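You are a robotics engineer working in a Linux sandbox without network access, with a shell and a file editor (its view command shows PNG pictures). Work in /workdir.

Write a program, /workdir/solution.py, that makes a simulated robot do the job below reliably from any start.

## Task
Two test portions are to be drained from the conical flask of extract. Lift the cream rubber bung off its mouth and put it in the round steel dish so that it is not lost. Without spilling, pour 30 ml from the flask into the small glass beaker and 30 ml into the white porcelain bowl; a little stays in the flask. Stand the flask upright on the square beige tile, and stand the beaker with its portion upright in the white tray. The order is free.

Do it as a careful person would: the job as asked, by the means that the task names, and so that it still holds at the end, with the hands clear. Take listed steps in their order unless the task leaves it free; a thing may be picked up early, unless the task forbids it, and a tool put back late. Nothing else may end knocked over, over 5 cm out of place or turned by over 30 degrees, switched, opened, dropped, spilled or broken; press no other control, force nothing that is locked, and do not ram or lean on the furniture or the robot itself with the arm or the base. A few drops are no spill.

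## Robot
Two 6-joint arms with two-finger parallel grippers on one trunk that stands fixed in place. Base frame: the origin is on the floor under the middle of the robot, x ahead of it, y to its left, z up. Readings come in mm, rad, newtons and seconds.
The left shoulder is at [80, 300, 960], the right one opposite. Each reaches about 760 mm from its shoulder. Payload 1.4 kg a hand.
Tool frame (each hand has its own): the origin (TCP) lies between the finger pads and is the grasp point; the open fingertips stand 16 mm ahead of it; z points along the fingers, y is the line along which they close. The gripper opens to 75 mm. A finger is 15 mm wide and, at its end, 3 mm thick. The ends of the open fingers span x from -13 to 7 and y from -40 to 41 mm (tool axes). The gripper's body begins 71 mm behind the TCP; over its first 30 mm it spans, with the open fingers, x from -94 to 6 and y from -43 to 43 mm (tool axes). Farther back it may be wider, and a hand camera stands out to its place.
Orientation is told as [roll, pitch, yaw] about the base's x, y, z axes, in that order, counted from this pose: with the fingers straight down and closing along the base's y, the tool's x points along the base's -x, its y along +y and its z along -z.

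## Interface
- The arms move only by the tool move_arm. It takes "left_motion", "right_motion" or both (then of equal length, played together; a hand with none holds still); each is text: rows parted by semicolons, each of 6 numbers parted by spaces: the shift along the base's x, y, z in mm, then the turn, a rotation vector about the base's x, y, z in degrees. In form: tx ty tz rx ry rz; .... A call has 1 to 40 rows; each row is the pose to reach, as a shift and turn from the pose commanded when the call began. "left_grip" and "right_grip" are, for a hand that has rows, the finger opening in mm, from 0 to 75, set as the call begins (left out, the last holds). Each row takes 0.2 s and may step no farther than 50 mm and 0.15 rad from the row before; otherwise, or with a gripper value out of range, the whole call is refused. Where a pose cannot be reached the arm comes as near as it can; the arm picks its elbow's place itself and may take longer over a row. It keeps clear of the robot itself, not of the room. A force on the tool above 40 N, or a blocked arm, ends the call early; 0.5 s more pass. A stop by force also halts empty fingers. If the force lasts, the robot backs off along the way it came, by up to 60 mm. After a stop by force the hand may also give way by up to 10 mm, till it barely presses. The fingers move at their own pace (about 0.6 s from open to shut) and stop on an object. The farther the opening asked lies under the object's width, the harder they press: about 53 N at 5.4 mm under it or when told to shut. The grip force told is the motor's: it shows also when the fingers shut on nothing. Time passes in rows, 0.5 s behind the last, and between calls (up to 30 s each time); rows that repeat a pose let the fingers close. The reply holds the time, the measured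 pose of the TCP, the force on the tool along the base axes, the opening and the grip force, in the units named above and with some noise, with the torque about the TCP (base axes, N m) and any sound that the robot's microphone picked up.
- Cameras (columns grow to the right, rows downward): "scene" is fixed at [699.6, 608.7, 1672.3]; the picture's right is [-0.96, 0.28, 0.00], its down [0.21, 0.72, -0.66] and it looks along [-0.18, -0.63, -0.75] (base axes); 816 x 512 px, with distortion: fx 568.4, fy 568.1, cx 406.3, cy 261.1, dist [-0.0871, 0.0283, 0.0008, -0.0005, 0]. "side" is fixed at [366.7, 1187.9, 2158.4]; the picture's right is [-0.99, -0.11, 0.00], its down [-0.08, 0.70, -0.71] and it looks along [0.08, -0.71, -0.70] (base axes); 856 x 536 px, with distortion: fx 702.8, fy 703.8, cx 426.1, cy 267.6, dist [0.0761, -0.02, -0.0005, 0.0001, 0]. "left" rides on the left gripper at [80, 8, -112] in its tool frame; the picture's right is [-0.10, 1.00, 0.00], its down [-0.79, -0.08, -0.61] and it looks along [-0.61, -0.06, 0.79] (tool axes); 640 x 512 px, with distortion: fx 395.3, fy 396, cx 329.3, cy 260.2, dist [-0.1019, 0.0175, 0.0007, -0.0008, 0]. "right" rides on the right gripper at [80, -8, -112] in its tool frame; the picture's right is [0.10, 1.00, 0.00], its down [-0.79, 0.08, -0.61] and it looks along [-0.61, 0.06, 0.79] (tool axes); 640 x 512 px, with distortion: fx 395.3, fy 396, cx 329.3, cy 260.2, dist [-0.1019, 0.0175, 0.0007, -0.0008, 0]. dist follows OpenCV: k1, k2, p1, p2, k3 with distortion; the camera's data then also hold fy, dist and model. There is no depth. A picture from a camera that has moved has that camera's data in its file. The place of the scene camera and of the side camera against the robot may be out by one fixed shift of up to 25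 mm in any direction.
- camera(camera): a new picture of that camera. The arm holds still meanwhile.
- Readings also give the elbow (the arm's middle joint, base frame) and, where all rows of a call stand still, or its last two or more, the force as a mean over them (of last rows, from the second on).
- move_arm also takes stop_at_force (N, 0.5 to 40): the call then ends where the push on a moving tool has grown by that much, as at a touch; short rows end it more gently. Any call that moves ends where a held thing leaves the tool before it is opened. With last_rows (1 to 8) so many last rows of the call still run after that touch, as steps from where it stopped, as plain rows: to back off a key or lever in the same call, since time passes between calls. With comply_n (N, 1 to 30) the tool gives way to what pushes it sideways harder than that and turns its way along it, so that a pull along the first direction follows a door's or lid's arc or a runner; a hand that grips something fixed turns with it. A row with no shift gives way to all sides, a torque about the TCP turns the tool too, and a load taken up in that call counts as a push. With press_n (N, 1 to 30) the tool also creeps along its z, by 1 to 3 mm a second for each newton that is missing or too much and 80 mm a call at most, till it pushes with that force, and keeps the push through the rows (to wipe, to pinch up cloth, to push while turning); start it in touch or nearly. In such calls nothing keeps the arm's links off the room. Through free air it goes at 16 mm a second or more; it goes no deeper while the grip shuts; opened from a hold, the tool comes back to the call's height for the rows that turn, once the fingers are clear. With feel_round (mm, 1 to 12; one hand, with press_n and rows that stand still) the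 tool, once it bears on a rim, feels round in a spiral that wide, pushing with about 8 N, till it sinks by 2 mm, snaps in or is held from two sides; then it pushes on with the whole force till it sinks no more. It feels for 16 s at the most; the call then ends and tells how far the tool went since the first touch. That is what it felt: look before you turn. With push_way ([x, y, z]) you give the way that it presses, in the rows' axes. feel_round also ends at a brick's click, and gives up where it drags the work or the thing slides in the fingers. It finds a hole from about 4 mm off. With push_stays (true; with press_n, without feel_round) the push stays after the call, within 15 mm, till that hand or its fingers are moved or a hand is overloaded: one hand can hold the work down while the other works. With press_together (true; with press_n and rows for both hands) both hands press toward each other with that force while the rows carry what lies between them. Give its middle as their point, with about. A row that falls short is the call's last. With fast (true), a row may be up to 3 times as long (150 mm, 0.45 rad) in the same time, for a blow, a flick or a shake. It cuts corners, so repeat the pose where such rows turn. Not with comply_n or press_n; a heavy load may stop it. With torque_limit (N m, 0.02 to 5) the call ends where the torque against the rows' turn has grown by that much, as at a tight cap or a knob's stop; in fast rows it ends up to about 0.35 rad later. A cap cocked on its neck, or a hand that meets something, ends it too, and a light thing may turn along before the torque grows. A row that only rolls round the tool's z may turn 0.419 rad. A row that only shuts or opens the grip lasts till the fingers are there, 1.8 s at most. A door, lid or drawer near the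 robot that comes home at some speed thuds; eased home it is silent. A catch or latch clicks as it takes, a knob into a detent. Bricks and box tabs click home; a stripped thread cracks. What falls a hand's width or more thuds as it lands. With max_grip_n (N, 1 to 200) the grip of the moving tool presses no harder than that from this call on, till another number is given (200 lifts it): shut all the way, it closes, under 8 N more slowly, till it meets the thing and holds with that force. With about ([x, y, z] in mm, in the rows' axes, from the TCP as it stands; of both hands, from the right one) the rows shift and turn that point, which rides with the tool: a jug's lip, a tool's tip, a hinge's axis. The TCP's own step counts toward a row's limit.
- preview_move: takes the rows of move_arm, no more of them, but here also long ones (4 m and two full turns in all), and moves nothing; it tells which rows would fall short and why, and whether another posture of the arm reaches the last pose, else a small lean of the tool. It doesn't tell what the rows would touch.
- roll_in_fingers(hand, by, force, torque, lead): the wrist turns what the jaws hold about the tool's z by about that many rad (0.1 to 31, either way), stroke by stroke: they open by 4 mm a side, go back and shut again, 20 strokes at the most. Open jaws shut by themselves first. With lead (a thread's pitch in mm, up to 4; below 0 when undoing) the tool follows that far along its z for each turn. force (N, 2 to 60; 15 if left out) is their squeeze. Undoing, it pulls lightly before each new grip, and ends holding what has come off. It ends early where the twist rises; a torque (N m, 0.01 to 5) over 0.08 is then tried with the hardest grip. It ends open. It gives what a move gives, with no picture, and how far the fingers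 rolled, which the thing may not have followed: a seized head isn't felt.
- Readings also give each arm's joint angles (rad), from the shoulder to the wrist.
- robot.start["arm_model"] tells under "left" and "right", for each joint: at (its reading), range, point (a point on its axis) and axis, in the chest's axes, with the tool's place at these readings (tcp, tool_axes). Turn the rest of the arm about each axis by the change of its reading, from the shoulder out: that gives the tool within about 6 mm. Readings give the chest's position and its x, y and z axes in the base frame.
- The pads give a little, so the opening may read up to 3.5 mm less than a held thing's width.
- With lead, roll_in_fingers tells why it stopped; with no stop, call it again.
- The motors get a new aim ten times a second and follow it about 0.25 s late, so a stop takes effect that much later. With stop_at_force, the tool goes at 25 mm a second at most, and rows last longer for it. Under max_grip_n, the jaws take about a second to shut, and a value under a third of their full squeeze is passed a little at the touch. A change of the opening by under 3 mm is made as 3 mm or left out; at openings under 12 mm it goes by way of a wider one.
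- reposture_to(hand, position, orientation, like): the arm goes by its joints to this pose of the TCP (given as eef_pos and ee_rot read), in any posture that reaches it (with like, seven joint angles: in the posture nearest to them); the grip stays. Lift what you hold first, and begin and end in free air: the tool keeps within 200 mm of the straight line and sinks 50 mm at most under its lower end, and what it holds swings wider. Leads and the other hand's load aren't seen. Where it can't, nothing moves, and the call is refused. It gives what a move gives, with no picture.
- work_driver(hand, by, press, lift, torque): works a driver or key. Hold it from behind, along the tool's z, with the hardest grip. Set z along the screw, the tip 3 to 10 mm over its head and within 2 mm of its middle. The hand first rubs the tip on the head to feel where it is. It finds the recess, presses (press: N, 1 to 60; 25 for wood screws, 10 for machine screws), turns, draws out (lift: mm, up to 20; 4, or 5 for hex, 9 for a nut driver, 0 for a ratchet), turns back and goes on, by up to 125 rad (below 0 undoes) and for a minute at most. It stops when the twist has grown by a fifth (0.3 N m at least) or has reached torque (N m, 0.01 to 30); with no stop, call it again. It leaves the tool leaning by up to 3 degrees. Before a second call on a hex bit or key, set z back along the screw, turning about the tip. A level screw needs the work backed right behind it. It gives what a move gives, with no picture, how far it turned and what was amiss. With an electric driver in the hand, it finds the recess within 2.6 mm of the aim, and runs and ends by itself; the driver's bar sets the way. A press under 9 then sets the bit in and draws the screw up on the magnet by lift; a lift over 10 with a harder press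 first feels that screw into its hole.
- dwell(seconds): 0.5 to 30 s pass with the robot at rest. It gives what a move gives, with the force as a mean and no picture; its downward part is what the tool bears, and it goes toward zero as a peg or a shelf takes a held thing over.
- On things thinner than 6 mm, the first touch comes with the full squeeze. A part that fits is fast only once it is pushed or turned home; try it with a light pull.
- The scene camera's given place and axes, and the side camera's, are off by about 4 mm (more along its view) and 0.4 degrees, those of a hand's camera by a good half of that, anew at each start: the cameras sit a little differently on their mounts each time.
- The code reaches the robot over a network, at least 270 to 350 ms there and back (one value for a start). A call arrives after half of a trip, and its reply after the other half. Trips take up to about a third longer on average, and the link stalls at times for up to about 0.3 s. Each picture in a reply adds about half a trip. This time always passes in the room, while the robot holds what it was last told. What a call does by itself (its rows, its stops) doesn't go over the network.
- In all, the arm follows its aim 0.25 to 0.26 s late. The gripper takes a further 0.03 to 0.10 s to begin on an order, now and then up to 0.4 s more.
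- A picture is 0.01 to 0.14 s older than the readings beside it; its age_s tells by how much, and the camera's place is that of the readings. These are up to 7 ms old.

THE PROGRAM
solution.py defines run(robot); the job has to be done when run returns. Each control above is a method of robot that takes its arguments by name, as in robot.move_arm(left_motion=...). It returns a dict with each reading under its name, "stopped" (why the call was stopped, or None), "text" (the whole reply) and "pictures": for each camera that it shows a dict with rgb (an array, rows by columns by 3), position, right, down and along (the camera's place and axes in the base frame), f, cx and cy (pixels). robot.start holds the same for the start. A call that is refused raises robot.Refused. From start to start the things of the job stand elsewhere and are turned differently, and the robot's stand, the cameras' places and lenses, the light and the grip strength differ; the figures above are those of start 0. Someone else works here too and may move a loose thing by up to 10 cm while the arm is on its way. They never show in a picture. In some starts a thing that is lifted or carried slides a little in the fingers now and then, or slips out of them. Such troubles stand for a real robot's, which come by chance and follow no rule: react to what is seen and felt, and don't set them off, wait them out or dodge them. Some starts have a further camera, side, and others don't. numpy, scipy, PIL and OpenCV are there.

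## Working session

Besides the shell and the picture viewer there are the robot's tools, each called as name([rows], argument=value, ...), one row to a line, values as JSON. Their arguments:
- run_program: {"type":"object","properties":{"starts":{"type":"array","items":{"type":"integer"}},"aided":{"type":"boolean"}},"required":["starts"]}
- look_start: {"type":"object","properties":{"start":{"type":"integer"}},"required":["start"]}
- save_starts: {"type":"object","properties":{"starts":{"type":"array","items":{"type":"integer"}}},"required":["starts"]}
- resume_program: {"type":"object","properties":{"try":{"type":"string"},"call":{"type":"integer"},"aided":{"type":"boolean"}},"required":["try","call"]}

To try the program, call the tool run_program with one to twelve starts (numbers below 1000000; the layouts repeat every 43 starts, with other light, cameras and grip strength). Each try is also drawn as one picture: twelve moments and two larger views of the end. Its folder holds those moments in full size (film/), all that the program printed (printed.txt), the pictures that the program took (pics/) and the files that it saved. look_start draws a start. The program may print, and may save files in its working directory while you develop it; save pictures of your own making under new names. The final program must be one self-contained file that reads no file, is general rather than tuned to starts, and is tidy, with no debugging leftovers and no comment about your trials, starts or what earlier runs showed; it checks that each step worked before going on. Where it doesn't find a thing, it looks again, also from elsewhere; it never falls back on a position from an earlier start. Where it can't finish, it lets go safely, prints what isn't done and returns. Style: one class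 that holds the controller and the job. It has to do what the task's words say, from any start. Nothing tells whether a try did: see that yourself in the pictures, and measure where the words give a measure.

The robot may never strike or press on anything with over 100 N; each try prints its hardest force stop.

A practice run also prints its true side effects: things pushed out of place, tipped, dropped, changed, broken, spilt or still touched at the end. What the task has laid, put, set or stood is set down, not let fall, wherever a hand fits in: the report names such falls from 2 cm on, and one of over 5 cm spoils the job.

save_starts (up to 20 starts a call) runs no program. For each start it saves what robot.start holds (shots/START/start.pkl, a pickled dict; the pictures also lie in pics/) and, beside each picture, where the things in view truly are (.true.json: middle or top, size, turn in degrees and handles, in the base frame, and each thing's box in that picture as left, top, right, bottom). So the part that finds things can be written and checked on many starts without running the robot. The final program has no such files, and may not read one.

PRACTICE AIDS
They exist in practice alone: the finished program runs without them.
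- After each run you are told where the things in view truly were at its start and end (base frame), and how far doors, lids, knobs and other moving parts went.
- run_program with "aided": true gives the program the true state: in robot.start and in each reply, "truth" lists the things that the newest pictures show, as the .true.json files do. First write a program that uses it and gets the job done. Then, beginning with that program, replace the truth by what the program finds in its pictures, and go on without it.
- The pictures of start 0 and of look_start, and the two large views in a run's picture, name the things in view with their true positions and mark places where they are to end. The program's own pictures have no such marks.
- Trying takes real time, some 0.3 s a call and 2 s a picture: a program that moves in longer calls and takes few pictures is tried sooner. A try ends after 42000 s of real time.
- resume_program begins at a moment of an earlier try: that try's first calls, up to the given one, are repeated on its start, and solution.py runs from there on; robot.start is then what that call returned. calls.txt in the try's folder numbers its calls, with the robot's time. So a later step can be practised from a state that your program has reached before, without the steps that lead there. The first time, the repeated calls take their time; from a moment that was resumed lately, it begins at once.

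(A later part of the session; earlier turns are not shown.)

```bash
cd /workdir; ls; ls runs | tail -30; wc -l src/*; for d in runs/015_*; do echo == $d; grep -E "GAUGE|TROUBLE|SHORT|take_position" $d/log.txt | cut -c1-200; done
```

```text
pics
runs
shots
solution.py
src
start0
tools
view
011_start15
011_start18
011_start20
011_start27
011_start29
011_start3
012_start0
012_start1
012_start12
012_start13
012_start15
012_start18
012_start24
012_start25
012_start27
012_start31
012_start5
012_start8
013_start15
014_start15
015_start0
015_start13
015_start15
015_start20
015_start24
015_start27
015_start31
015_start5
015_start6
015_start8
  535 src/p1_head.py
  369 src/p2_see.py
  199 src/p3_move.py
  266 src/p4_job.py
  194 src/p5_pour.py
  138 src/p6_work.py
 1701 total
== runs/015_start0
 271  139.8 #85 p54    take_position beaker -> . (vessel='beaker', heading=(2.195267840153009), side=0.8726646259971648, rise=0, fall=(8.484333311817522), flaw=(0.21210833279543806))
 355  160.5 #97 p63    GAUGE beaker 91.1/91 0.0 est 0.0 snap 62 lip -13 0 8
 367  160.5 #98 p64    GAUGE beaker 91.1/90 0.0 est 4.3 snap 63 lip -13 0 8
 382  160.5 #99 p65    GAUGE beaker 91.1/90 0.0 est 5.7 snap 64 lip -13 0 8
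 455  163.5 #101 p66    GAUGE beaker 92.6/92 0.0 est 6.8 snap 65 lip -13 0 5
 473  163.5 #102 p67    GAUGE beaker 92.6/92 0.0 est 12.1 snap 66 lip -13 0 5
 491  163.5 #103 p68    GAUGE beaker 92.6/92 0.0 est 13.1 snap 67 lip -13 0 5
 546  166.7 #105 p69    GAUGE beaker 93.9/93 20.8 est 13.3 snap 68 lip -12 0 4
 562  166.7 #106 p70    GAUGE beaker 93.9/93 18.0 est 18.5 snap 69 lip -12 0 4
 579  166.7 #107 p71    GAUGE beaker 93.9/93 18.3 est 18.4 snap 70 lip -12 0 4
 644  169.7 #109 p72    GAUGE beaker 95.0/94 0.0 est 18.2 snap 71 lip -13 0 4
 663  169.7 #110 p73    GAUGE beaker 95.0/94 23.8 est 19.9 snap 72 lip -13 0 4
 683  169.7 #111 p74    GAUGE beaker 95.0/94 26.9 est 21.7 snap 73 lip -13 0 4
 749  172.8 #113 p75    GAUGE beaker 95.7/95 29.8 est 23.8 snap 74 lip -13 0 4
 768  172.8 #114 p76    GAUGE beaker 95.7/95 28.6 est 27.3 snap 75 lip -13 0 4
 786  172.8 #115 p77    GAUGE beaker 95.7/95 29.6 est 27.6 snap 76 lip -13 0 4
 804  172.8 #116 p78    GAUGE beaker 95.7/95 32.2 est 28.1 snap 77 lip -13 0 4
 905  190.2 #124 p83    GAUGE beaker 0.2/1 29.3 est 29.4 snap 82 
 908  190.2 #125 p84    GAUGE beaker 0.2/1 29.5 est 29.4 snap 83 
 910  190.2 #126 p85    GAUGE beaker 0.2/1 29.3 est 29.4 snap 84 
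1016  235.9 #150 p99  GAUGE beaker 0.0/0 29.4 est 29.3 snap 98 
== runs/015_start13
== runs/015_start15
 276  136.0 #84 p54    take_position beaker -> . (vessel='beaker', heading=(2.043021284124989), side=0.8726646259971648, rise=0, fall=(9.421675407610337), flaw=(0.23554188519025843))
 367  156.6 #96 p63    GAUGE beaker 91.1/90 0.0 est 0.0 snap 62 lip -13 0 13
 380  156.6 #97 p64    GAUGE beaker 91.1/90 0.0 est 4.4 snap 63 lip -13 0 13
 397  156.6 #98 p65    GAUGE beaker 91.1/90 0.0 est 5.9 snap 64 lip -13 0 13
 467  159.5 #100 p66    GAUGE beaker 92.6/92 0.0 est 7.0 snap 65 lip -12 0 13
 486  159.5 #101 p67    GAUGE beaker 92.6/92 0.0 est 12.1 snap 66 lip -12 0 13
 503  159.5 #102 p68    GAUGE beaker 92.6/92 0.0 est 13.0 snap 67 lip -12 0 13
 563  162.4 #104 p69    GAUGE beaker 93.6/93 0.0 est 13.2 snap 68 lip -11 -1 13
 580  162.4 #105 p70    GAUGE beaker 93.6/93 15.8 est 15.0 snap 69 lip -11 -1 13
 599  162.4 #106 p71    GAUGE beaker 93.6/93 18.1 est 15.3 snap 70 lip -11 -1 13
 670  165.4 #108 p72    GAUGE beaker 95.2/94 25.8 est 16.3 snap 71 lip -11 0 15
 691  165.4 #109 p73    GAUGE beaker 95.2/94 20.5 est 22.8 snap 72 lip -11 0 15
 712  165.4 #110 p74    GAUGE beaker 95.2/94 21.0 est 22.1 snap 73 lip -11 0 15
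 780  168.4 #112 p75    GAUGE beaker 96.2/95 27.9 est 21.5 snap 74 lip -11 0 15
 800  168.4 #113 p76    GAUGE beaker 96.2/95 29.8 est 25.9 snap 75 lip -11 0 15
 904  184.8 #121 p81    GAUGE beaker 0.7/1 27.7 est 27.6 snap 80 
 906  184.8 #122 p82    GAUGE beaker 0.7/1 27.7 est 27.6 snap 81 
 908  184.8 #123 p83    GAUGE beaker 0.7/1 27.5 est 27.6 snap 82 
 961  202.5 #134 p91    take_position bowl -> . (vessel='bowl', heading=(2.281685457520962), side=0.6981317007977318, rise=0, fall=(7.970614395467351), flaw=(0.19926535988668378))
1059  224.3 #146 p100    GAUGE bowl 98.0/98 2.9 est 0.0 snap 99 lip -18 0 7
1069  224.3 #147 p101    GAUGE bowl 98.0/98 3.7 est 4.6 snap 100 lip -18 0 7
1078  224.3 #148 p102    GAUGE bowl 98.0/98 4.0 est 6.1 snap 101 lip -18 0 7
1111  227.3 #150 p103    GAUGE bowl 100.1/100 18.4 est 6.7 snap 102 lip -16 0 8
1121  227.3 #151 p104    GAUGE bowl 100.1/100 19.1 est 15.5 snap 103 lip -16 0 8
1131  227.3 #152 p105    GAUGE bowl 100.1/100 22.5 est 19.6 snap 104 lip -16 0 8
1174  230.2 #154 p106    GAUGE bowl 101.0/101 31.5 est 23.1 snap 105 lip -16 0 7
1363  246.5 #162 p111    GAUGE bowl 3.9/1 34.3 est 29.8 snap 110 
1368  246.5 #163 p112    GAUGE bowl 3.9/1 34.3 est 29.8 snap 111 
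1374  246.5 #164 p113    GAUGE bowl 3.9/1 34.3 est 29.8 snap 112 
1818  292.4 #188 p127  GAUGE bowl 0.0/0 34.3 est 34.3 snap 126 
== runs/015_start20
 272  141.8 #84 p54    take_position beaker -> . (vessel='beaker', heading=(2.0678539398640416), side=1.0471975511965976, rise=0, fall=(10.637150603781038), flaw=(0.26592876509452595))
 401  163.3 #96 p63    GAUGE beaker 90.9/91 0.0 est 0.0 snap 62 lip -12 0 15
 423  163.3 #97 p64    GAUGE beaker 90.9/91 0.0 est 3.9 snap 63 lip -12 0 15
 441  163.3 #98 p65    GAUGE beaker 90.9/91 0.0 est 5.2 snap 64 lip -12 0 15
 509  166.6 #100 p66    GAUGE beaker 92.6/93 23.7 est 6.2 snap 65 lip -12 0 13
 534  166.6 #101 p67    GAUGE beaker 92.6/93 14.2 est 15.5 snap 66 lip -12 0 13
 557  166.6 #102 p68    GAUGE beaker 92.6/93 15.9 est 15.1 snap 67 lip -12 0 13
 634  170.1 #104 p69    GAUGE beaker 93.8/94 17.7 est 15.4 snap 68 lip -11 -1 14
 656  170.1 #105 p70    GAUGE beaker 93.8/94 20.9 est 18.2 snap 69 lip -11 -1 14
 680  170.1 #106 p71    GAUGE beaker 93.8/94 24.0 est 19.4 snap 70 lip -11 -1 14
 755  173.5 #108 p72    GAUGE beaker 95.1/95 28.8 est 21.3 snap 71 lip -11 -1 16
 863  189.8 #116 p77    GAUGE beaker 0.8/1 27.5 est 26.4 snap 76 
 865  189.8 #117 p78    GAUGE beaker 0.8/1 27.6 est 26.4 snap 77 
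 868  189.8 #118 p79    GAUGE beaker 0.8/1 27.5 est 26.4 snap 78 
 973  234.7 #142 p93  GAUGE beaker 0.0/0 27.4 est 27.5 snap 92 
== runs/015_start24
== runs/015_start27
== runs/015_start31
 527  230.7 #135 p83    take_position beaker -> . (vessel='beaker', heading=(2.3810223532969235), side=1.2217304763960306, rise=0, fall=(10.573060760269186), flaw=(0.26432651900672965))
 659  252.0 #147 p92    GAUGE beaker 91.0/91 0.0 est 0.0 snap 91 lip -14 1 9
 681  252.0 #148 p93    GAUGE beaker 91.0/91 0.0 est 3.9 snap 92 lip -14 1 9
 703  252.0 #149 p94    GAUGE beaker 91.0/91 0.0 est 5.3 snap 93 lip -14 1 9
 773  255.3 #151 p95    GAUGE beaker 92.4/92 0.0 est 6.3 snap 94 lip -13 2 12
 794  255.3 #152 p96    GAUGE beaker 92.4/92 14.1 est 11.3 snap 95 lip -13 2 12
 820  255.3 #153 p97    GAUGE beaker 92.4/92 16.6 est 12.7 snap 96 lip -13 2 12
 883  258.6 #155 p98    GAUGE beaker 93.9/94 16.2 est 14.3 snap 97 lip -12 1 11
 895  258.6 #156 p99    GAUGE beaker 93.9/94 20.6 est 17.2 snap 98 lip -12 1 11
 907  258.6 #157 p100    GAUGE beaker 93.9/94 20.9 est 18.9 snap 99 lip -12 1 11
 945  261.8 #159 p101    GAUGE beaker 94.7/95 31.7 est 19.7 snap 100 lip -12 1 11
 957  261.8 #160 p102    GAUGE beaker 94.7/95 27.8 est 26.3 snap 101 lip -12 1 11
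 969  261.8 #161 p103    GAUGE beaker 94.7/95 24.5 est 26.8 snap 102 lip -12 1 11
1001  265.1 #163 p104    GAUGE beaker 95.3/95 28.6 est 25.4 snap 103 lip -12 1 12
1010  265.1 #164 p105    GAUGE beaker 95.3/95 28.5 est 27.5 snap 104 lip -12 1 12
1020  265.1 #165 p106    GAUGE beaker 95.3/95 29.1 est 27.6 snap 105 lip -12 1 12
1056  268.3 #167 p107    GAUGE beaker 95.8/96 31.6 est 27.8 snap 106 lip -12 1 13
1121  284.4 #175 p112    GAUGE beaker 0.7/1 30.7 est 29.7 snap 111 
1124  284.4 #176 p113    GAUGE beaker 0.7/1 30.5 est 29.7 snap 112 
1126  284.4 #177 p114    GAUGE beaker 0.7/1 30.2 est 29.7 snap 113 
1174  302.6 #188 p122    take_position bowl -> . (vessel='bowl', heading=(2.3375895820669728), side=1.0471975511965976, rise=0, fall=(5.626149667144546), flaw=(0.14065374167861364))
1277  325.1 #200 p131    GAUGE bowl 97.9/99 4.2 est 0.0 snap 130 lip -17 0 8
1288  325.1 #201 p132    GAUGE bowl 97.9/99 2.5 est 4.9 snap 131 lip -17 0 8
1299  325.1 #202 p133    GAUGE bowl 97.9/99 1.8 est 6.3 snap 132 lip -17 0 8
1330  328.3 #204 p134    GAUGE bowl 99.8/101 6.3 est 6.8 snap 133 lip -16 0 9
1338  328.3 #205 p135    GAUGE bowl 99.8/101 18.1 est 10.8 snap 134 lip -16 0 9
1346  328.3 #206 p136    GAUGE bowl 99.8/101 11.0 est 16.1 snap 135 lip -16 0 9
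1373  331.6 #208 p137    GAUGE bowl 102.0/103 20.5 est 15.9 snap 136 lip -15 -1 9
1382  331.6 #209 p138    GAUGE bowl 102.0/103 26.6 est 22.6 snap 137 lip -15 -1 9
1390  331.6 #210 p139    GAUGE bowl 102.0/103 29.0 est 26.9 snap 138 lip -15 -1 9
1548  349.0 #218 p144    GAUGE bowl 0.7/2 34.4 est 30.1 snap 143 
1554  349.0 #219 p145    GAUGE bowl 0.7/2 34.2 est 30.1 snap 144 
1559  349.0 #220 p146    GAUGE bowl 0.7/2 34.3 est 30.1 snap 145 
== runs/015_start5
 232  130.4 #80 p56  GAUGE beaker 0.0/0 0.0 est 0.0 snap 55 
== runs/015_start6
 321  169.8 #105 p66    take_position beaker -> . (vessel='beaker', heading=(1.8952697018501412), side=0.8726646259971648, rise=0, fall=(6.19565333292644), flaw=(0.15489133332316102))
 452  190.4 #117 p75    GAUGE beaker 90.7/92 12.9 est 0.0 snap 74 lip -13 0 6
 469  190.4 #118 p76    GAUGE beaker 90.7/92 14.2 est 6.8 snap 75 lip -13 0 6
 487  190.4 #119 p77    GAUGE beaker 90.7/92 14.1 est 9.9 snap 76 lip -13 0 6
 548  193.6 #121 p78    GAUGE beaker 92.3/94 19.8 est 11.4 snap 77 lip -12 -1 8
 571  193.6 #122 p79    GAUGE beaker 92.3/94 16.2 est 17.1 snap 78 lip -12 -1 8
 594  193.6 #123 p80    GAUGE beaker 92.3/94 24.2 est 16.8 snap 79 lip -12 -1 8
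 667  196.8 #125 p81    GAUGE beaker 93.3/95 27.3 est 20.0 snap 80 lip -12 0 7
 689  196.8 #126 p82    GAUGE beaker 93.3/95 27.3 est 24.7 snap 81 lip -12 0 7
 709  196.8 #127 p83    GAUGE beaker 93.3/95 25.9 est 25.8 snap 82 lip -12 0 7
 775  200.0 #129 p84    GAUGE beaker 93.6/95 27.2 est 25.5 snap 83 lip -13 0 8
 794  200.0 #130 p85    GAUGE beaker 93.6/95 29.0 est 26.6 snap 84 lip -13 0 8
 812  200.0 #131 p86    GAUGE beaker 93.6/95 31.1 est 27.3 snap 85 lip -13 0 8
 862  203.2 #133 p87    GAUGE beaker 94.2/96 33.1 est 28.4 snap 86 lip -13 0 8
 938  219.1 #141 p92    GAUGE beaker 0.8/2 30.1 est 30.8 snap 91 
 940  219.1 #142 p93    GAUGE beaker 0.8/2 29.9 est 30.8 snap 92 
 943  219.1 #143 p94    GAUGE beaker 0.8/2 29.7 est 30.8 snap 93 
1005  238.9 #154 p102    take_position bowl -> . (vessel='bowl', heading=(2.265862014317369), side=0.8726646259971648, rise=0, fall=(5.668215479977903), flaw=(0.14170538699944757))
1083  261.1 #166 p111    GAUGE bowl 96.2/96 0.0 est 0.0 snap 110 lip -18 2 4
1094  261.1 #167 p112    GAUGE bowl 96.2/96 0.0 est 4.7 snap 111 lip -18 2 4
1105  261.1 #168 p113    GAUGE bowl 96.2/96 0.0 est 6.1 snap 112 lip -18 2 4
1147  264.3 #170 p114    GAUGE bowl 98.1/97 0.0 est 6.7 snap 113 lip -17 1 5
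1164  264.3 #171 p115    GAUGE bowl 98.1/97 2.5 est 9.1 snap 114 lip -17 1 5
1180  264.3 #172 p116    GAUGE bowl 98.1/97 0.0 est 8.6 snap 115 lip -17 1 5
1232  267.4 #174 p117    GAUGE bowl 100.4/100 8.0 est 8.1 snap 116 lip -17 0 4
1243  267.4 #175 p118    GAUGE bowl 100.4/100 6.0 est 12.7 snap 117 lip -17 0 4
1255  267.4 #176 p119    GAUGE bowl 100.4/100 9.2 est 12.0 snap 118 lip -17 0 4
1286  270.6 #178 p120    GAUGE bowl 102.4/102 12.0 est 13.0 snap 119 lip -17 0 4
1295  270.6 #179 p121    GAUGE bowl 102.4/102 20.7 est 17.0 snap 120 lip -17 0 4
1303  270.6 #180 p122    GAUGE bowl 102.4/102 22.3 est 21.2 snap 121 lip -17 0 4
1328  273.8 #182 p123    GAUGE bowl 102.9/102 19.2 est 23.9 snap 122 lip -16 0 4
1336  273.8 #183 p124    GAUGE bowl 102.9/102 26.5 est 24.7 snap 123 lip -16 0 4
1344  273.8 #184 p125    GAUGE bowl 102.9/102 26.3 est 27.5 snap 124 lip -16 0 4
1471  291.8 #192 p130    GAUGE bowl 1.6/1 32.6 est 28.8 snap 129 
1476  291.8 #193 p131    GAUGE bowl 1.6/1 32.8 est 28.8 snap 130 
1482  291.8 #194 p132    GAUGE bowl 1.6/1 32.5 est 28.8 snap 131 
1938  339.6 #218 p146  GAUGE bowl 0.0/0 33.3 est 32.6 snap 145 
== runs/015_start8
 224  117.3 #72 p43   TROUBLE the flask slipped out of the fingers
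 359  177.4 #113 p69    take_position beaker -> . (vessel='beaker', heading=(2.262368038658122), side=0.6981317007977318, rise=0, fall=(6.473129205183227), flaw=(0.1618282301295807))
 518  197.6 #125 p78    GAUGE beaker 93.3/95 19.9 est 0.0 snap 77 lip -10 -4 0
 533  197.6 #126 p79    GAUGE beaker 93.3/95 20.8 est 13.7 snap 78 lip -10 -4 0
 549  197.6 #127 p80    GAUGE beaker 93.3/95 25.2 est 18.0 snap 79 lip -10 -4 0
 620  200.4 #129 p81    GAUGE beaker 93.3/95 28.0 est 21.8 snap 80 lip -10 -4 0
 638  200.4 #130 p82    GAUGE beaker 93.3/95 27.5 est 25.3 snap 81 lip -10 -4 0
 655  200.4 #131 p83    GAUGE beaker 93.3/95 31.4 est 26.0 snap 82 lip -10 -4 0
 719  203.3 #133 p84    GAUGE beaker 93.9/96 33.8 est 28.0 snap 83 lip -9 -5 0
 830  219.2 #141 p89    GAUGE beaker 9.0/7 31.1 est 31.1 snap 88 
 833  219.2 #142 p90    GAUGE beaker 9.0/7 30.8 est 31.1 snap 89 
 836  219.2 #143 p91    GAUGE beaker 9.0/7 30.7 est 31.1 snap 90 
 896  238.1 #154 p99    take_position bowl -> . (vessel='bowl', heading=(2.2932654736989013), side=0.8726646259971648, rise=0, fall=(9.29614139840487), flaw=(0.23240353496012178))
 981  258.8 #166 p108    GAUGE bowl 97.2/97 0.0 est 0.0 snap 107 lip -15 6 -19
 991  258.8 #167 p109    GAUGE bowl 97.2/97 0.0 est 6.6 snap 108 lip -15 6 -19
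1002  258.8 #168 p110    GAUGE bowl 97.2/97 0.0 est 7.7 snap 109 lip -14 7 -19
1037  261.7 #170 p111    GAUGE bowl 99.1/99 0.0 est 7.9 snap 110 lip -13 7 -20
1046  261.7 #171 p112    GAUGE bowl 99.1/99 0.0 est 10.9 snap 111 lip -13 7 -20
1054  261.7 #172 p113    GAUGE bowl 99.1/99 0.0 est 10.1 snap 112 lip -13 7 -20
1087  264.6 #174 p114    GAUGE bowl 101.1/101 0.0 est 9.0 snap 113 lip -13 8 -22
1096  264.6 #175 p115    GAUGE bowl 101.1/101 0.0 est 11.7 snap 114 lip -13 8 -22
1107  264.6 #176 p116    GAUGE bowl 101.1/101 0.0 est 10.9 snap 115 lip -13 8 -22
1149  267.5 #178 p117    GAUGE bowl 103.3/103 0.0 est 9.5 snap 116 lip -12 8 -21
1162  267.5 #179 p118    GAUGE bowl 103.3/103 0.0 est 12.5 snap 117 lip -12 8 -21
1176  267.5 #180 p119    GAUGE bowl 103.3/103 0.0 est 11.8 snap 118 lip -12 8 -21
1225  270.5 #182 p120    GAUGE bowl 105.4/105 0.0 est 10.5 snap 119 lip -13 10 -22
1235  270.5 #183 p121    GAUGE bowl 105.4/105 0.0 est 13.4 snap 120 lip -13 10 -22
1244  270.5 #184 p122    GAUGE bowl 105.4/105 0.0 est 12.6 snap 121 lip -13 10 -22
1326  288.3 #192 p127    GAUGE bowl 0.6/3 16.4 est 11.3 snap 126 
1328  288.3 #193 p128    GAUGE bowl 0.6/3 13.9 est 11.3 snap 127 
1330  288.3 #194 p129    GAUGE bowl 0.6/3 16.4 est 11.3 snap 128 
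1435  336.8 #220 p143  GAUGE bowl 0.0/0 5.5 est 16.4 snap 142 
```

```bash
cd /workdir; cat src/p1_head.py
```

```text
"""Drain two 30 ml portions from a conical flask with a two-armed robot.

Lengths are in mm and poses are 4 x 4 matrices in the base frame. One Kalman filter holds the
places of the things together with the errors of the cameras and of the arms' joint readings;
every picture refines it by fitting the things' contours.
"""
from types import SimpleNamespace

import cv2
import numpy as np
from scipy.spatial.distance import cdist

UP = np.array([0.0, 0.0, 1.0])
HANDS = ("left", "right")
JOINTS = [0, 1, 3, 4, 5, 6]
DEG = np.pi / 180

# The bench: height of its top, and the part of it where the job's things are looked for.
BENCH = 788.0
WORK_AREA = ((430, 880), (-440, 480))

# Each thing as a stack of (half width, height), the widest first; all but two are round.
BULK = {
    "tray": [(90, 22)],
    "tile": [(75, 12)],
    "bowl": [(43, 33)],
    "dish": [(43, 34)],
    "flask": [(41, 45), (33, 75), (26, 105), (20, 138)],
    "beaker": [(28, 72)],
    "bung": [(20, 26)],
}
STANDING = ("tray", "tile", "bowl", "dish", "flask", "beaker")
HALF_SIDES = {"tray": (129.8, 89.8), "tile": (74.8, 74.8)}
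FLASK_HEIGHT, BUNG_HEIGHT, LIP_RADIUS = 138.0, 26.0, 16.5
# How high over the bench a thing stands on each support.
FLOORS = {None: 0.0, "tile": 12.0, "tray": 3.0, "dish": 2.0, "flask": FLASK_HEIGHT}
GOALS = {"bung": "dish", "flask": "tile", "beaker": "tray"}

# How a thing is taken: the squeeze (N), its weight (N), and the holds, the best
# first: height of the tool's point, how far that stops short of the axis, dip of the fingers.
GRASPS = {
    "bung": SimpleNamespace(force=20, weight=0.3,
                            holds=((15, 2, 24), (15, 2, 34), (15, 3, 14), (25, 0, 72), (25, 0, 55))),
    "flask": SimpleNamespace(force=200, weight=2.05,
                             holds=((108, 5, 18), (108, 5, 26), (108, 5, 34), (109, 6, 10), (116, 8, 3),
                                    (123, 8, 11), (123, 9, 0))),
    "beaker": SimpleNamespace(force=25, weight=0.5,
                              holds=((46, 0, 42), (46, 0, 52), (54, 0, 35), (46, 0, 62), (58, 3, 28))),
}

# The portion (ml), and the inside of the two vessels as (height, radius).
PORTION = 30.0
INSIDES = {
    "beaker": [(3, 24), (32, 24)],
    "bowl": [(3, 20.5), (5, 24.1), (9, 27.6), (13, 30.2), (18, 33), (25, 36.3), (32, 39.3)],
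}
# How steeply a camera looks down on a vessel to read its level, and how far the flask is tipped
# to the side of the fingers, the best first (degrees).
WATCH_ANGLES = {"beaker": (38, 34, 43, 30), "bowl": (48, 54, 42, 36, 30)}
POUR_SIDES = (40, 50, 60, 70, -45, -57, -68)
# How far before a vessel's middle the flask's lip is held, as the stream leaves it in an arc, and how
# far flask and hand keep off the rim.
SETBACK = {"beaker": 12.0, "bowl": 19.0}
RIM_GAP = 4.0
# The tilt at which the flask begins to run; for each pour, the greatest tilt and the ml per radian.
FIRST_TILT = 89.5 * DEG
LAST_TILT = {"beaker": 98.5 * DEG, "bowl": 104 * DEG}
YIELD = {"beaker": 6.0 / DEG, "bowl": 4.2 / DEG}
# The least that the gauge can read, and how much lower it reads while the extract is astir (ml).
LEAST_READING = {"beaker": 12.0, "bowl": 6.0}
ASTIR = {"beaker": -1.9, "bowl": 3.3}

# Kinds of contour: bright inside and dark outside, a thin bright line, an edge of either sense;
# then the tints that the inside and the surroundings of a thing may have.
STEP, LINE, EDGE, WHITE, BEIGE, AMBER, YELLOW, STEEL, DARK = range(9)

# The arm: stiffness (N mm / rad) and friction (as an angle of lag) of its joints.
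STIFFNESS = np.array([80e3, 80e3, 80e3, 10e3, 10e3, 10e3])
FRICTION = np.array([0.18, 0.65, 0.5, 0.4, 0.32, 0.3]) * DEG
# What a plan leaves to spare of each joint's range, and the gap that the arms keep between them.
SLACK = np.array([0.02, 0.02, 0.05, 0.02, 0.02, 0.02])
ARM_GAP = 35.0
# Corners of a finger (tool x, distance from its pad, tool z).
FINGER = np.array([[4, 0, 17], [-7, 0, 16], [-7, 3, 16], [3, 8, -7], [-22, 0, 0], [-22, 6, 0],
                   [-36, 0, -19], [-36, 12, -19], [4, 16, -30], [-52, 0, -43], [-52, 20, -43],
                   [5, 25, -52], [4, 25, -65], [4, 0, -62], [-30, 25, -62], [-65, 25, -62],
                   [-65, 0, -62]], float)
# The outer and the inner edge of a finger as its camera sees them.
FINGER_EDGES = (np.array([[6.1, 21.1, -44.9], [5.9, 7.4, -11.4], [5.9, 2.9, 13.6]]),
                np.array([[-7.7, 0, 12.9], [-15.6, 0, 4.5], [-20.6, 0, -2.7], [-38.7, 0, -32.7]]))
# The rest of the hand, with its camera, as balls (tool x, y, z, radius).
HAND_BALLS = np.array([[x, y, -84, 15] for x in (-8, -44, -80) for y in (-36, 0, 36)]
                      + [[-43, 0, z, 34] for z in (-120, -150, -180)]
                      + [[80, 0, -116, 25], [50, 0, -125, 10], [20, 0, -135, 10]], float)


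# ---------------------------------------------------------------- geometry

def rotation(vector):
    return cv2.Rodrigues(np.asarray(vector, float))[0]


def rotation_vector(matrix):
    return cv2.Rodrigues(np.ascontiguousarray(matrix[:3, :3]))[0].ravel()


def pose(position=(0, 0, 0), turn=(0, 0, 0)):
    """A pose from a position and a rotation vector or matrix."""
    result = np.eye(4)
    result[:3, :3] = turn if np.ndim(turn) == 2 else rotation(turn)
    result[:3, 3] = position
    return result


def apply(frame, points):
    return points @ frame[:3, :3].T + frame[:3, 3]


def shifted(frame, shift):
    return pose(shift) @ frame


def backed(frame, distance):
    """A tool pose drawn back along its fingers."""
    return frame @ pose([0, 0, -distance])


def gap(goal, frame):
    """The shift and the rotation vector that take frame to goal."""
    return np.r_[goal[:3, 3] - frame[:3, 3], rotation_vector(goal[:3, :3] @ frame[:3, :3].T)]


def pointing(heading, dip):
    """Tool axes for fingers that point along a heading, dip below level, and close sideways."""
    return rotation(UP * heading) @ rotation([0, dip - np.pi / 2, 0]) @ np.diag([-1.0, 1.0, -1.0])


def read_pose(reply, hand):
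    roll, pitch, yaw = reply[hand + "_ee_rot"]
    axes = rotation(UP * yaw) @ rotation([0, pitch, 0]) @ rotation([roll, 0, 0])
    return pose(reply[hand + "_eef_pos"], axes @ pointing(0, np.pi / 2))


def squared_up(axes):
    """The rotation nearest to three rounded axes."""
    left, _, right = np.linalg.svd(np.transpose(axes))
    return left @ right


def camera_pose(picture):
    return pose(picture["position"], squared_up([picture[k] for k in ("right", "down", "along")]))


def make_arm(start, hand):
    """The chain of one arm in the base frame, with its camera's place on the tool."""
    model = start["arm_model"][hand]
    chest = pose(start["chest position"], squared_up(start["chest axes"]))
    axes = np.array(model["axis"], float)[JOINTS] @ chest[:3, :3].T
    limits = np.array(model["range"], float)[JOINTS] + [0.03, -0.03]
    limits[2, 0] = 0.45
    mount = np.linalg.inv(read_pose(start, hand)) @ camera_pose(start["pictures"][hand])
    return SimpleNamespace(
        zero=np.array(model["at"], float)[JOINTS], limits=limits,
        points=apply(chest, np.array(model["point"], float)[JOINTS]),
        axes=axes / np.linalg.norm(axes, axis=1)[:, None],
        home=chest @ pose(model["tcp"], squared_up(model["tool_axes"])),
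        told_mount=mount, mount=mount, aim=np.array(model["at"], float)[JOINTS],
        held=None, grip=None, origin=None, weight=0.0)


def chain(arm, angles):
    """The tool's pose, and a point on each joint with its axis."""
    turn, shift = np.eye(3), np.zeros(3)
    points, axes = np.empty((6, 3)), np.empty((6, 3))
    for i in range(6):
        points[i], axes[i] = turn @ arm.points[i] + shift, turn @ arm.axes[i]
        turn = turn @ rotation(arm.axes[i] * (angles[i] - arm.zero[i]))
        shift = points[i] - turn @ arm.points[i]
    return pose(shift, turn) @ arm.home, points, axes


def solve_arm(arm, goal, angles):
    """Joint angles that bring the tool nearest to goal, and whether they reach it."""
    scale = np.array([1, 1, 1, 200, 200, 200])
    for _ in range(30):
        tool, points, axes = chain(arm, angles)
        error = gap(goal, tool) * scale
        if np.linalg.norm(error) < 0.05:
            break
        slope = np.c_[np.cross(axes, tool[:3, 3] - points), axes].T * scale[:, None]
        step = np.linalg.solve(slope.T @ slope + 20 * np.eye(6), slope.T @ error)
        moved = np.clip(angles + step / max(1, np.abs(step).max() / 0.4), *arm.limits.T)
        if np.abs(moved - angles).max() < 2e-5:
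            break
        angles = moved
    return angles, np.linalg.norm(error) < 0.5


def swing(base, start, goal):
    """Poses from start to goal on a way that swings round the upright axis through base."""
    ends = []
    for frame in (start, goal):
        heading = np.arctan2(*(frame[1::-1, 3] - base[1::-1]))
        ends.append((heading, np.linalg.inv(pose(base, UP * heading)) @ frame))
    (first, near), (last, far) = ends
    change, direct = gap(far, near), gap(goal, start)
    count = int(max(np.linalg.norm(direct[:3]) / 15, np.linalg.norm(direct[3:]) / 0.08)) + 1
    return [pose(base, UP * (first + share * (last - first)))
            @ pose(near[:3, 3] + share * change[:3], rotation(share * change[3:]) @ near[:3, :3])
            for share in np.arange(1, count + 1) / count]


def paced(arm, path, speed):
    """A joint path resampled into rows that ease in and out; speed is in mm a row."""
    path = np.array(path)
    tools = [chain(arm, angles)[0] for angles in path]
    steps = [gap(after, before) for before, after in zip(tools, tools[1:])]
    lengths = [max(np.linalg.norm(step[:3]), 300 * np.linalg.norm(step[3:]), 1e-6) for step in steps]
    way = np.r_[0, np.cumsum(lengths)]
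    count = max(int(way[-1] / speed) + 4, 4)
    pace = np.minimum(np.minimum(np.arange(count), np.arange(count)[::-1]) + 1, 4)
    marks = np.cumsum(pace) / pace.sum() * way[-1]
    return np.array([np.interp(marks, way, joint) for joint in path.T]).T


def held_width(name, grip):
    """The opening that the fingers have on a thing with this pose in the tool's frame."""
    if name == "flask":
        return np.interp(np.linalg.inv(grip)[2, 3], [26, 102], [74, 37.5])
    return {"bung": 32.0, "beaker": 52.0}[name]


def slippage(before, after):
    """How far a thing has moved in the fingers between two grips; one is as far as it may."""
    change = gap(np.linalg.inv(after), np.linalg.inv(before))
    return max(np.linalg.norm(change[:3]) / 10, np.linalg.norm(change[3:]) / (11 * DEG))


def finger_points(opening, side):
    return (FINGER + [0, opening / 2, 0]) * [1, side, 1]


def hand_balls(opening):
    """Balls (x, y, z, radius) that cover the hand, in the tool's frame."""
    corners = np.vstack([finger_points(opening, side) for side in (1, -1)])
    return np.vstack([np.c_[corners, np.ones(len(corners))], HAND_BALLS])


def link_balls(points):
    """Balls that cover the links between the joints."""
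    share = np.linspace(0, 1, 6)[:, None]
    centres = np.vstack([points[i] + share * (points[i + 1] - points[i]) for i in range(1, 5)])
    return np.c_[centres, np.full(len(centres), 42.0)]


def moved_balls(frame, balls):
    return np.c_[apply(frame, balls[:, :3]), balls[:, 3]]


def apart(balls, others):
    """The least distance between two sets of balls."""
    return (cdist(balls[:, :3], others[:, :3]) - balls[:, 3:] - others[:, 3]).min()


def in_sight(eye, points, balls):
    """For each point, whether the way to it from the eye misses all the balls."""
    rays, centres = points - eye, balls[:, :3] - eye
    share = np.clip(rays @ centres.T / np.square(rays).sum(1)[:, None], 0, 1)
    return (np.linalg.norm(share[..., None] * rays[:, None] - centres, axis=2) > balls[:, 3]).all(1)


def thing_balls(name):
    """Balls that cover a carried thing, in its own frame."""
    levels = {"flask": [(33, 8, 8), (24, 35, 12), (14, 70, 14), (4, 100, 15), (14, 134, 5)],
              "beaker": [(19, 6, 6), (15, 35, 11), (22, 67, 6)], "bung": [(14, 5, 5), (11, 21, 5)]}[name]
    return np.vstack([np.c_[ring(radius, height, 0, 10)[:, :3], np.full(10, size)]
                      for radius, height, size in levels])


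# ---------------------------------------------------------------- contours and pictures

def ring(radius, height, kind, count=40):
    """Rows of point, tangent and kind along a level circle."""
    angle = (np.arange(count) + 0.5) * 2 * np.pi / count
    cos, sin, one = np.cos(angle), np.sin(angle), np.ones(count)
    return np.c_[radius * cos, radius * sin, height * one, -sin, cos, 0 * one, kind * one]


def flanks(low, high, eye, kind, count):
    """The two side outlines of a cone between two (radius, height) circles."""
    radius, height = np.linspace(low, high, count).T
    taper = (high[0] - low[0]) / (high[1] - low[1])
    spread = np.arccos(np.clip((low[0] - taper * (low[1] - eye[2])) / np.hypot(*eye[:2]), -1, 1))
    rows = []
    for side in (1, -1):
        angle = np.arctan2(eye[1], eye[0]) + side * spread
        out = np.array([np.cos(angle), np.sin(angle)])
        rows.append(np.c_[np.outer(radius, out), height,
                          np.tile([*(side * taper * out), side, kind], (count, 1))])
    return np.vstack(rows)


def rectangle(half_sides, height, corner, kind, count):
    """Rows along the sides of a level rectangle, short of its corners."""
    rows = []
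    for k in range(4):
        out, along = rotation(UP * k * np.pi / 2).T[:2]
        reach = half_sides[1 - k % 2] - corner
        points = out * half_sides[k % 2] + np.outer(np.linspace(-reach, reach, count), along)
        rows.append(np.c_[points + UP * height, np.tile([*along, kind], (count, 1))])
    return np.vstack(rows)


def facing(rows, eye):
    """For each row of a level contour, the cosine between its outward side and the eye."""
    towards = eye[:2] - rows[:, :2]
    return (rows[:, 4] * towards[:, 0] - rows[:, 3] * towards[:, 1]) / np.hypot(*towards.T)


def contour(name, eye, capped=False, filled=False, on_white=False):
    """The contours and tints that a thing shows to an eye, both in the thing's own frame."""
    if name == "tray":
        return np.vstack([rectangle(HALF_SIDES[name], 21, 22, STEP, 10), rectangle((108, 68), 12, 10, WHITE, 4),
                          rectangle((152, 112), 10, 30, DARK, 3)])
    if name == "tile":
        rows = rectangle(HALF_SIDES[name], 12, 6, STEP, 10)
        rows[facing(rows, eye) > 0, 2] = 0.8
        return np.vstack([rows, rectangle((60, 60), 12, 10, BEIGE, 5)])
    if name == "bowl":
        return np.vstack([ring(41.9, 32.5, STEP), ring(34, 32, WHITE, 20)])
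    if name == "dish":
        return np.vstack([ring(42, 33.8, STEP), ring(39.5, 34, STEEL, 16), ring(22, 34, STEEL, 12),
                          ring(54, 22, DARK, 12)])
    if name == "bung":
        return np.vstack([ring(15.8, BUNG_HEIGHT, STEP, 24), ring(8, BUNG_HEIGHT, WHITE, 10)])
    if name == "beaker" and on_white:
        sides = flanks((25.8, 6), (25.8, 60), eye, STEP, 12) * [1, 1, 1, -1, -1, -1, 1]
        return np.vstack([sides, ring(27, 70.9, EDGE, 12)])
    if name == "beaker":
        rim, base, extract = ring(26.3, 70.9, LINE, 28), ring(22.5, 1.5, LINE, 32), ring(24, 8, YELLOW, 28)
        parts = [rim, base[facing(base, eye) > 0.3], extract[facing(extract, eye) > 0.6]] if filled else [rim, base]
        if filled or np.hypot(*eye[:2]) < 170:
            parts.append(flanks((25.8, 10), (25.8, 62), eye, EDGE, 7))
        return np.vstack(parts)
    base, extract = ring(36.9, 1.8, LINE), ring(37, 8, AMBER, 36)
    parts = [base[facing(base, eye) > 0.3], flanks((37.5, 22), (21.5, 90), eye, EDGE, 5 if filled else 10)]
    if filled:
        parts.append(extract[facing(extract, eye) > -0.1])
    if not capped:
        return np.vstack(parts + [ring(18.3, 136.8, LINE, 24)])
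    top = ring(15.8, 164, EDGE, 20)
    skyline = (facing(top, eye) < 0) == (eye[2] > 164)
    return np.vstack(parts + [top[skyline], flanks((18.6, 142), (16.3, 161), eye, EDGE, 5), ring(9, 154, WHITE, 10)])


def finger_contour(opening):
    """The edges of both dark fingers, in the tool's frame."""
    rows = []
    for side in (1, -1):
        for edge in FINGER_EDGES:
            corners = (edge + [0, opening / 2, 0]) * [1, side, 1]
            for start, end in zip(corners, corners[1:]):
                count = int(np.linalg.norm(end - start) / 4) + 1
                points = np.linspace(start, end, count + 2)[1:-1]
                rows.append(np.c_[points, np.tile([*(side * (start - end) / 30), STEP], (count, 1))])
    return np.vstack(rows)


def tints(brightness, yellowness):
    """For each pixel, how well it has each tint, from the log of its share of white and its colour."""
    bright, yellow = (brightness + 0.75) / 0.25, (yellowness - 0.075) / 0.03
    maps = [np.minimum(bright, 1 - yellow), np.minimum(bright, yellow),
            np.minimum((-0.5 - brightness) / 0.25, (yellowness - 0.05) / 0.06), (yellowness - 0.03) / 0.05,
            np.minimum.reduce([(brightness + 1.4) / 0.25, (-0.2 - brightness) / 0.2, -yellow]),
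            (-0.9 - brightness) / 0.3]
    return [np.clip(tint, -0.5, 1) for tint in maps]


def project(view, points):
    """Pixels of points that are given in the camera's frame."""
    depth = np.maximum(points[..., 2], 1e-3)
    x, y = np.clip(points[..., 0] / depth, -3, 3), np.clip(points[..., 1] / depth, -3, 3)
    k1, k2, p1, p2 = view.distortion[:4]
    square = np.minimum(x * x + y * y, 1.5)
    radial = 1 + square * (k1 + k2 * square)
    return np.stack([(x * radial + 2 * p1 * x * y + p2 * (square + 2 * x * x)) * view.focal[0] + view.centre[0],
                     (y * radial + 2 * p2 * x * y + p1 * (square + 2 * y * y)) * view.focal[1] + view.centre[1]], -1)


def sample(image, pixels):
    """Values of an image at pixels; zero outside."""
    grid = pixels.astype(np.float32).reshape(-1, pixels.shape[-2], 2)
    values = cv2.remap(image, grid, None, cv2.INTER_LINEAR, borderMode=cv2.BORDER_CONSTANT)
    return values.reshape(pixels.shape[:-1] + image.shape[2:])


def trace(view, rows, frame):
    """Contour rows as a view has them: points in the camera's frame, outward normals and kinds."""
    points = apply(frame, rows[:, :3])
    tangent = project(view, points + 0.1 * rows[:, 3:6] @ frame[:3, :3].T) - project(view, points)
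    tangent /= np.linalg.norm(tangent, axis=1)[:, None] + 1e-9
    return points, np.c_[-tangent[:, 1], tangent[:, 0]], rows[:, 6].astype(int)


def evidence(view, points, normals, kinds, slack):
    """How well a picture bears out each of many placings of a contour, allowing slack mm of error.

    Gives the supported share and the visible share of the contour. The support counts only as far
    as the edges and each of the tints agree.
    """
    scale = view.focal[0] / max(np.median(points[..., 2]), 60)
    shade = cv2.GaussianBlur(view.shade, (0, 0), np.clip(0.5 * slack * scale, 0.5, 5))
    pixels = project(view, points)
    reach = normals * np.clip((slack + 1.5) * scale, 1.8, 30)
    inner, middle, outer = (sample(shade, pixels + k * reach) for k in (-1, 0, 1))
    step = (inner - outer) / 0.5
    line = (middle - np.maximum(inner, outer)) / 0.2
    response = np.where(kinds == STEP, step, np.where(kinds == LINE, line, np.maximum(np.abs(step), line)))
    response = np.clip(response, -0.2, 1)
    for kind in set(kinds[kinds >= WHITE]):
        response[:, kinds == kind] = sample(view.tints[kind - WHITE], pixels[:, kinds == kind])
    visible = sample(view.clear, pixels) * (points[..., 2] > 40)
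    groups = np.array([np.maximum(kinds, EDGE) == kind for kind in set(np.maximum(kinds, EDGE))], float).T
    whole = (response * visible).sum(-1) / (visible.sum(-1) + 1e-6)
    weakest = (((response * visible) @ groups + whole[:, None]) / (visible @ groups + 1)).min(-1)
    return (whole + weakest) / 2 * visible.mean(-1), visible.mean(-1)


def edge_offsets(view, points, normals, kinds, reach):
    """For each contour point, how far along its normal the picture has the contour; nan for none."""
    pixels = project(view, points)
    steps = np.arange(-reach, reach + 0.01, 0.5)
    tangents = np.c_[normals[:, 1], -normals[:, 0]]

    def profile(extra):
        spots = pixels[:, None] + normals[:, None] * (steps + np.reshape(extra, (-1, 1)))[..., None]
        return sum(sample(view.grey, spots + k * tangents[:, None]) for k in (-1.2, 0, 1.2)) / 3

    width = np.clip(1.8 * view.focal[0] / np.maximum(points[:, 2], 40), 1.5, 6)
    inner, outer = profile(-width), profile(width)
    line = profile(0) - (inner + outer) / 2 - np.abs(inner - outer) / 4
    step = profile(-0.8) - profile(0.8)
    response = np.where(kinds[:, None] == LINE, line, np.where(kinds[:, None] == STEP, step, np.abs(step)))
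    before, peak, after = response[:, :-2], response[:, 1:-1], response[:, 2:]
    merit = ((peak >= before) & (peak > after) & (peak > 4)) * np.sqrt(np.abs(peak))
    merit *= np.exp(-(steps[1:-1] / reach) ** 2)
    best = np.arange(len(points)), merit.argmax(1)
    bend = np.minimum(before[best] - 2 * peak[best] + after[best], -1e-6)
    offsets = steps[1:-1][best[1]] + 0.25 * np.clip((before[best] - after[best]) / bend, -1, 1)
    usable = (merit[best] > 0) & (sample(view.clear, pixels) > 0.9) & (points[:, 2] > 40) & (kinds < WHITE)
    return np.where(usable, offsets, np.nan)


def contour_pull(view, points, normals, kinds, reach, pivot):
    """Normal equations for the shift, and the turn about pivot, that lay a contour on a picture."""
    offsets = edge_offsets(view, points, normals, kinds, reach)
    good = np.isfinite(offsets)
    points, normals, offsets = points[good], normals[good], offsets[good]
    moves = project(view, points + np.eye(3)[:, None] * 0.1) - project(view, points)
    across = (moves * normals).sum(-1).T / 0.1
    rows = np.c_[across, np.cross(points - pivot, across)]
    trust = 1.2 / (1 + (3 * offsets / reach) ** 2)
    return rows.T @ (rows * trust[:, None]), rows.T @ (trust * offsets)


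def fitted(view, rows, frame):
    """The pose near frame, in the camera's frame, in which contour rows lie best on a picture."""
    prior = np.diag(np.array([4, 4, 4, 0.01, 0.01, 0.01]) ** -2.0)
    error, moved = np.zeros(6), frame
    for reach in (7, 5, 4, 3, 2.5, 2.5):
        weight, pull = contour_pull(view, *trace(view, rows, moved), reach, moved[:3, 3])
        error += np.linalg.solve(weight + prior, pull - prior @ error)
        moved = pose(frame[:3, 3] + error[:3], rotation(error[3:]) @ frame[:3, :3])
    return moved


def liquid_level(view, vessel, frame):
    """The height at which the extract ends on a vessel's wall; zero where none shows.

    The beaker's near wall is amber up to there. The bowl's far wall lacks blue up to there, and a
    plane through that edge evens out the waves.
    """
    eye = np.linalg.inv(frame)[:3, 3]
    turns = np.linspace(-40, 40, 21) * DEG if vessel == "beaker" else np.linspace(75, 285, 43) * DEG
    bearings, heights = np.arctan2(eye[1], eye[0]) + turns, np.arange(2, 31, 0.25)
    radii = np.interp(heights, *np.transpose(INSIDES[vessel]))[:, None]
    wall = np.stack(np.broadcast_arrays(radii * np.cos(bearings), radii * np.sin(bearings), heights[:, None]), -1)
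    pixels = project(view, apply(frame, wall))
    yellow = sample(view.yellowness, pixels)
    blue = sample(view.brightness, pixels) - yellow
    cue = -yellow if vessel == "beaker" else np.clip(blue - np.median(blue[-32:], 0), -0.5, 0)
    cue = cv2.GaussianBlur(cue, (0, 0), 0.8, sigmaY=4, borderType=cv2.BORDER_REPLICATE)
    amber = np.cumsum(yellow - np.median(yellow[-16:]), 0) / np.arange(1, len(heights) + 1)[:, None]
    steps = np.gradient(cue, heights, axis=0) * np.clip(amber / 0.08 - 0.5, 0, 1)
    levels, strength = heights[steps.argmax(0)], steps.max(0)
    good = strength > 0.02
    if good.mean() < 0.4:
        return 0.0
    levels, terms = levels[good], np.c_[np.ones(len(turns)), np.cos(turns), np.sin(turns)][good]
    plane = np.array([np.median(levels), 0, 0])
    for _ in range(5):
        weighted = terms.T / (1 + ((levels - terms @ plane) / 1.5) ** 2) ** 2
        plane = np.linalg.solve(weighted @ terms + np.diag([1e-6, 4, 1]), weighted @ levels)
    return plane[0]


def volume(vessel, level):
    """What a vessel holds (ml) up to a level."""
    heights, radii = np.transpose(INSIDES[vessel])
    depth = max(level - heights[0], 0)
    return np.pi * depth * np.mean(np.interp(heights[0] + np.linspace(0, depth, 50), heights, radii) ** 2) / 1000


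def drift(points, twists):
    """Points after small motions (shift, rotation vector) of their frame; one set per motion."""
    return points + twists[:, None, :3] + np.cross(twists[:, None, 3:], points)


def footprint_distance(name, frame, spots):
    """Level distance from spots to the footprint of a thing; negative inside."""
    local = (spots[..., :2] - frame[:2, 3]) @ frame[:2, :2]
    if name in HALF_SIDES:
        return (np.abs(local) - HALF_SIDES[name]).max(-1)
    return np.linalg.norm(local, axis=-1) - BULK[name][0][0]


def ball_distance(name, frame, balls, extra_height=0.0):
    """The least distance from balls to a standing thing."""
    aside = footprint_distance(name, frame, balls) + BULK[name][0][0]
    radii, heights = np.array(BULK[name], float).T
    heights[-1] += extra_height
    out, over = aside[:, None] - radii, balls[:, 2:3] - frame[2, 3] - heights
    distance = np.where((out > 0) & (over > 0), np.hypot(out, over), np.maximum(out, over))
    return (distance - balls[:, 3:]).min()
```

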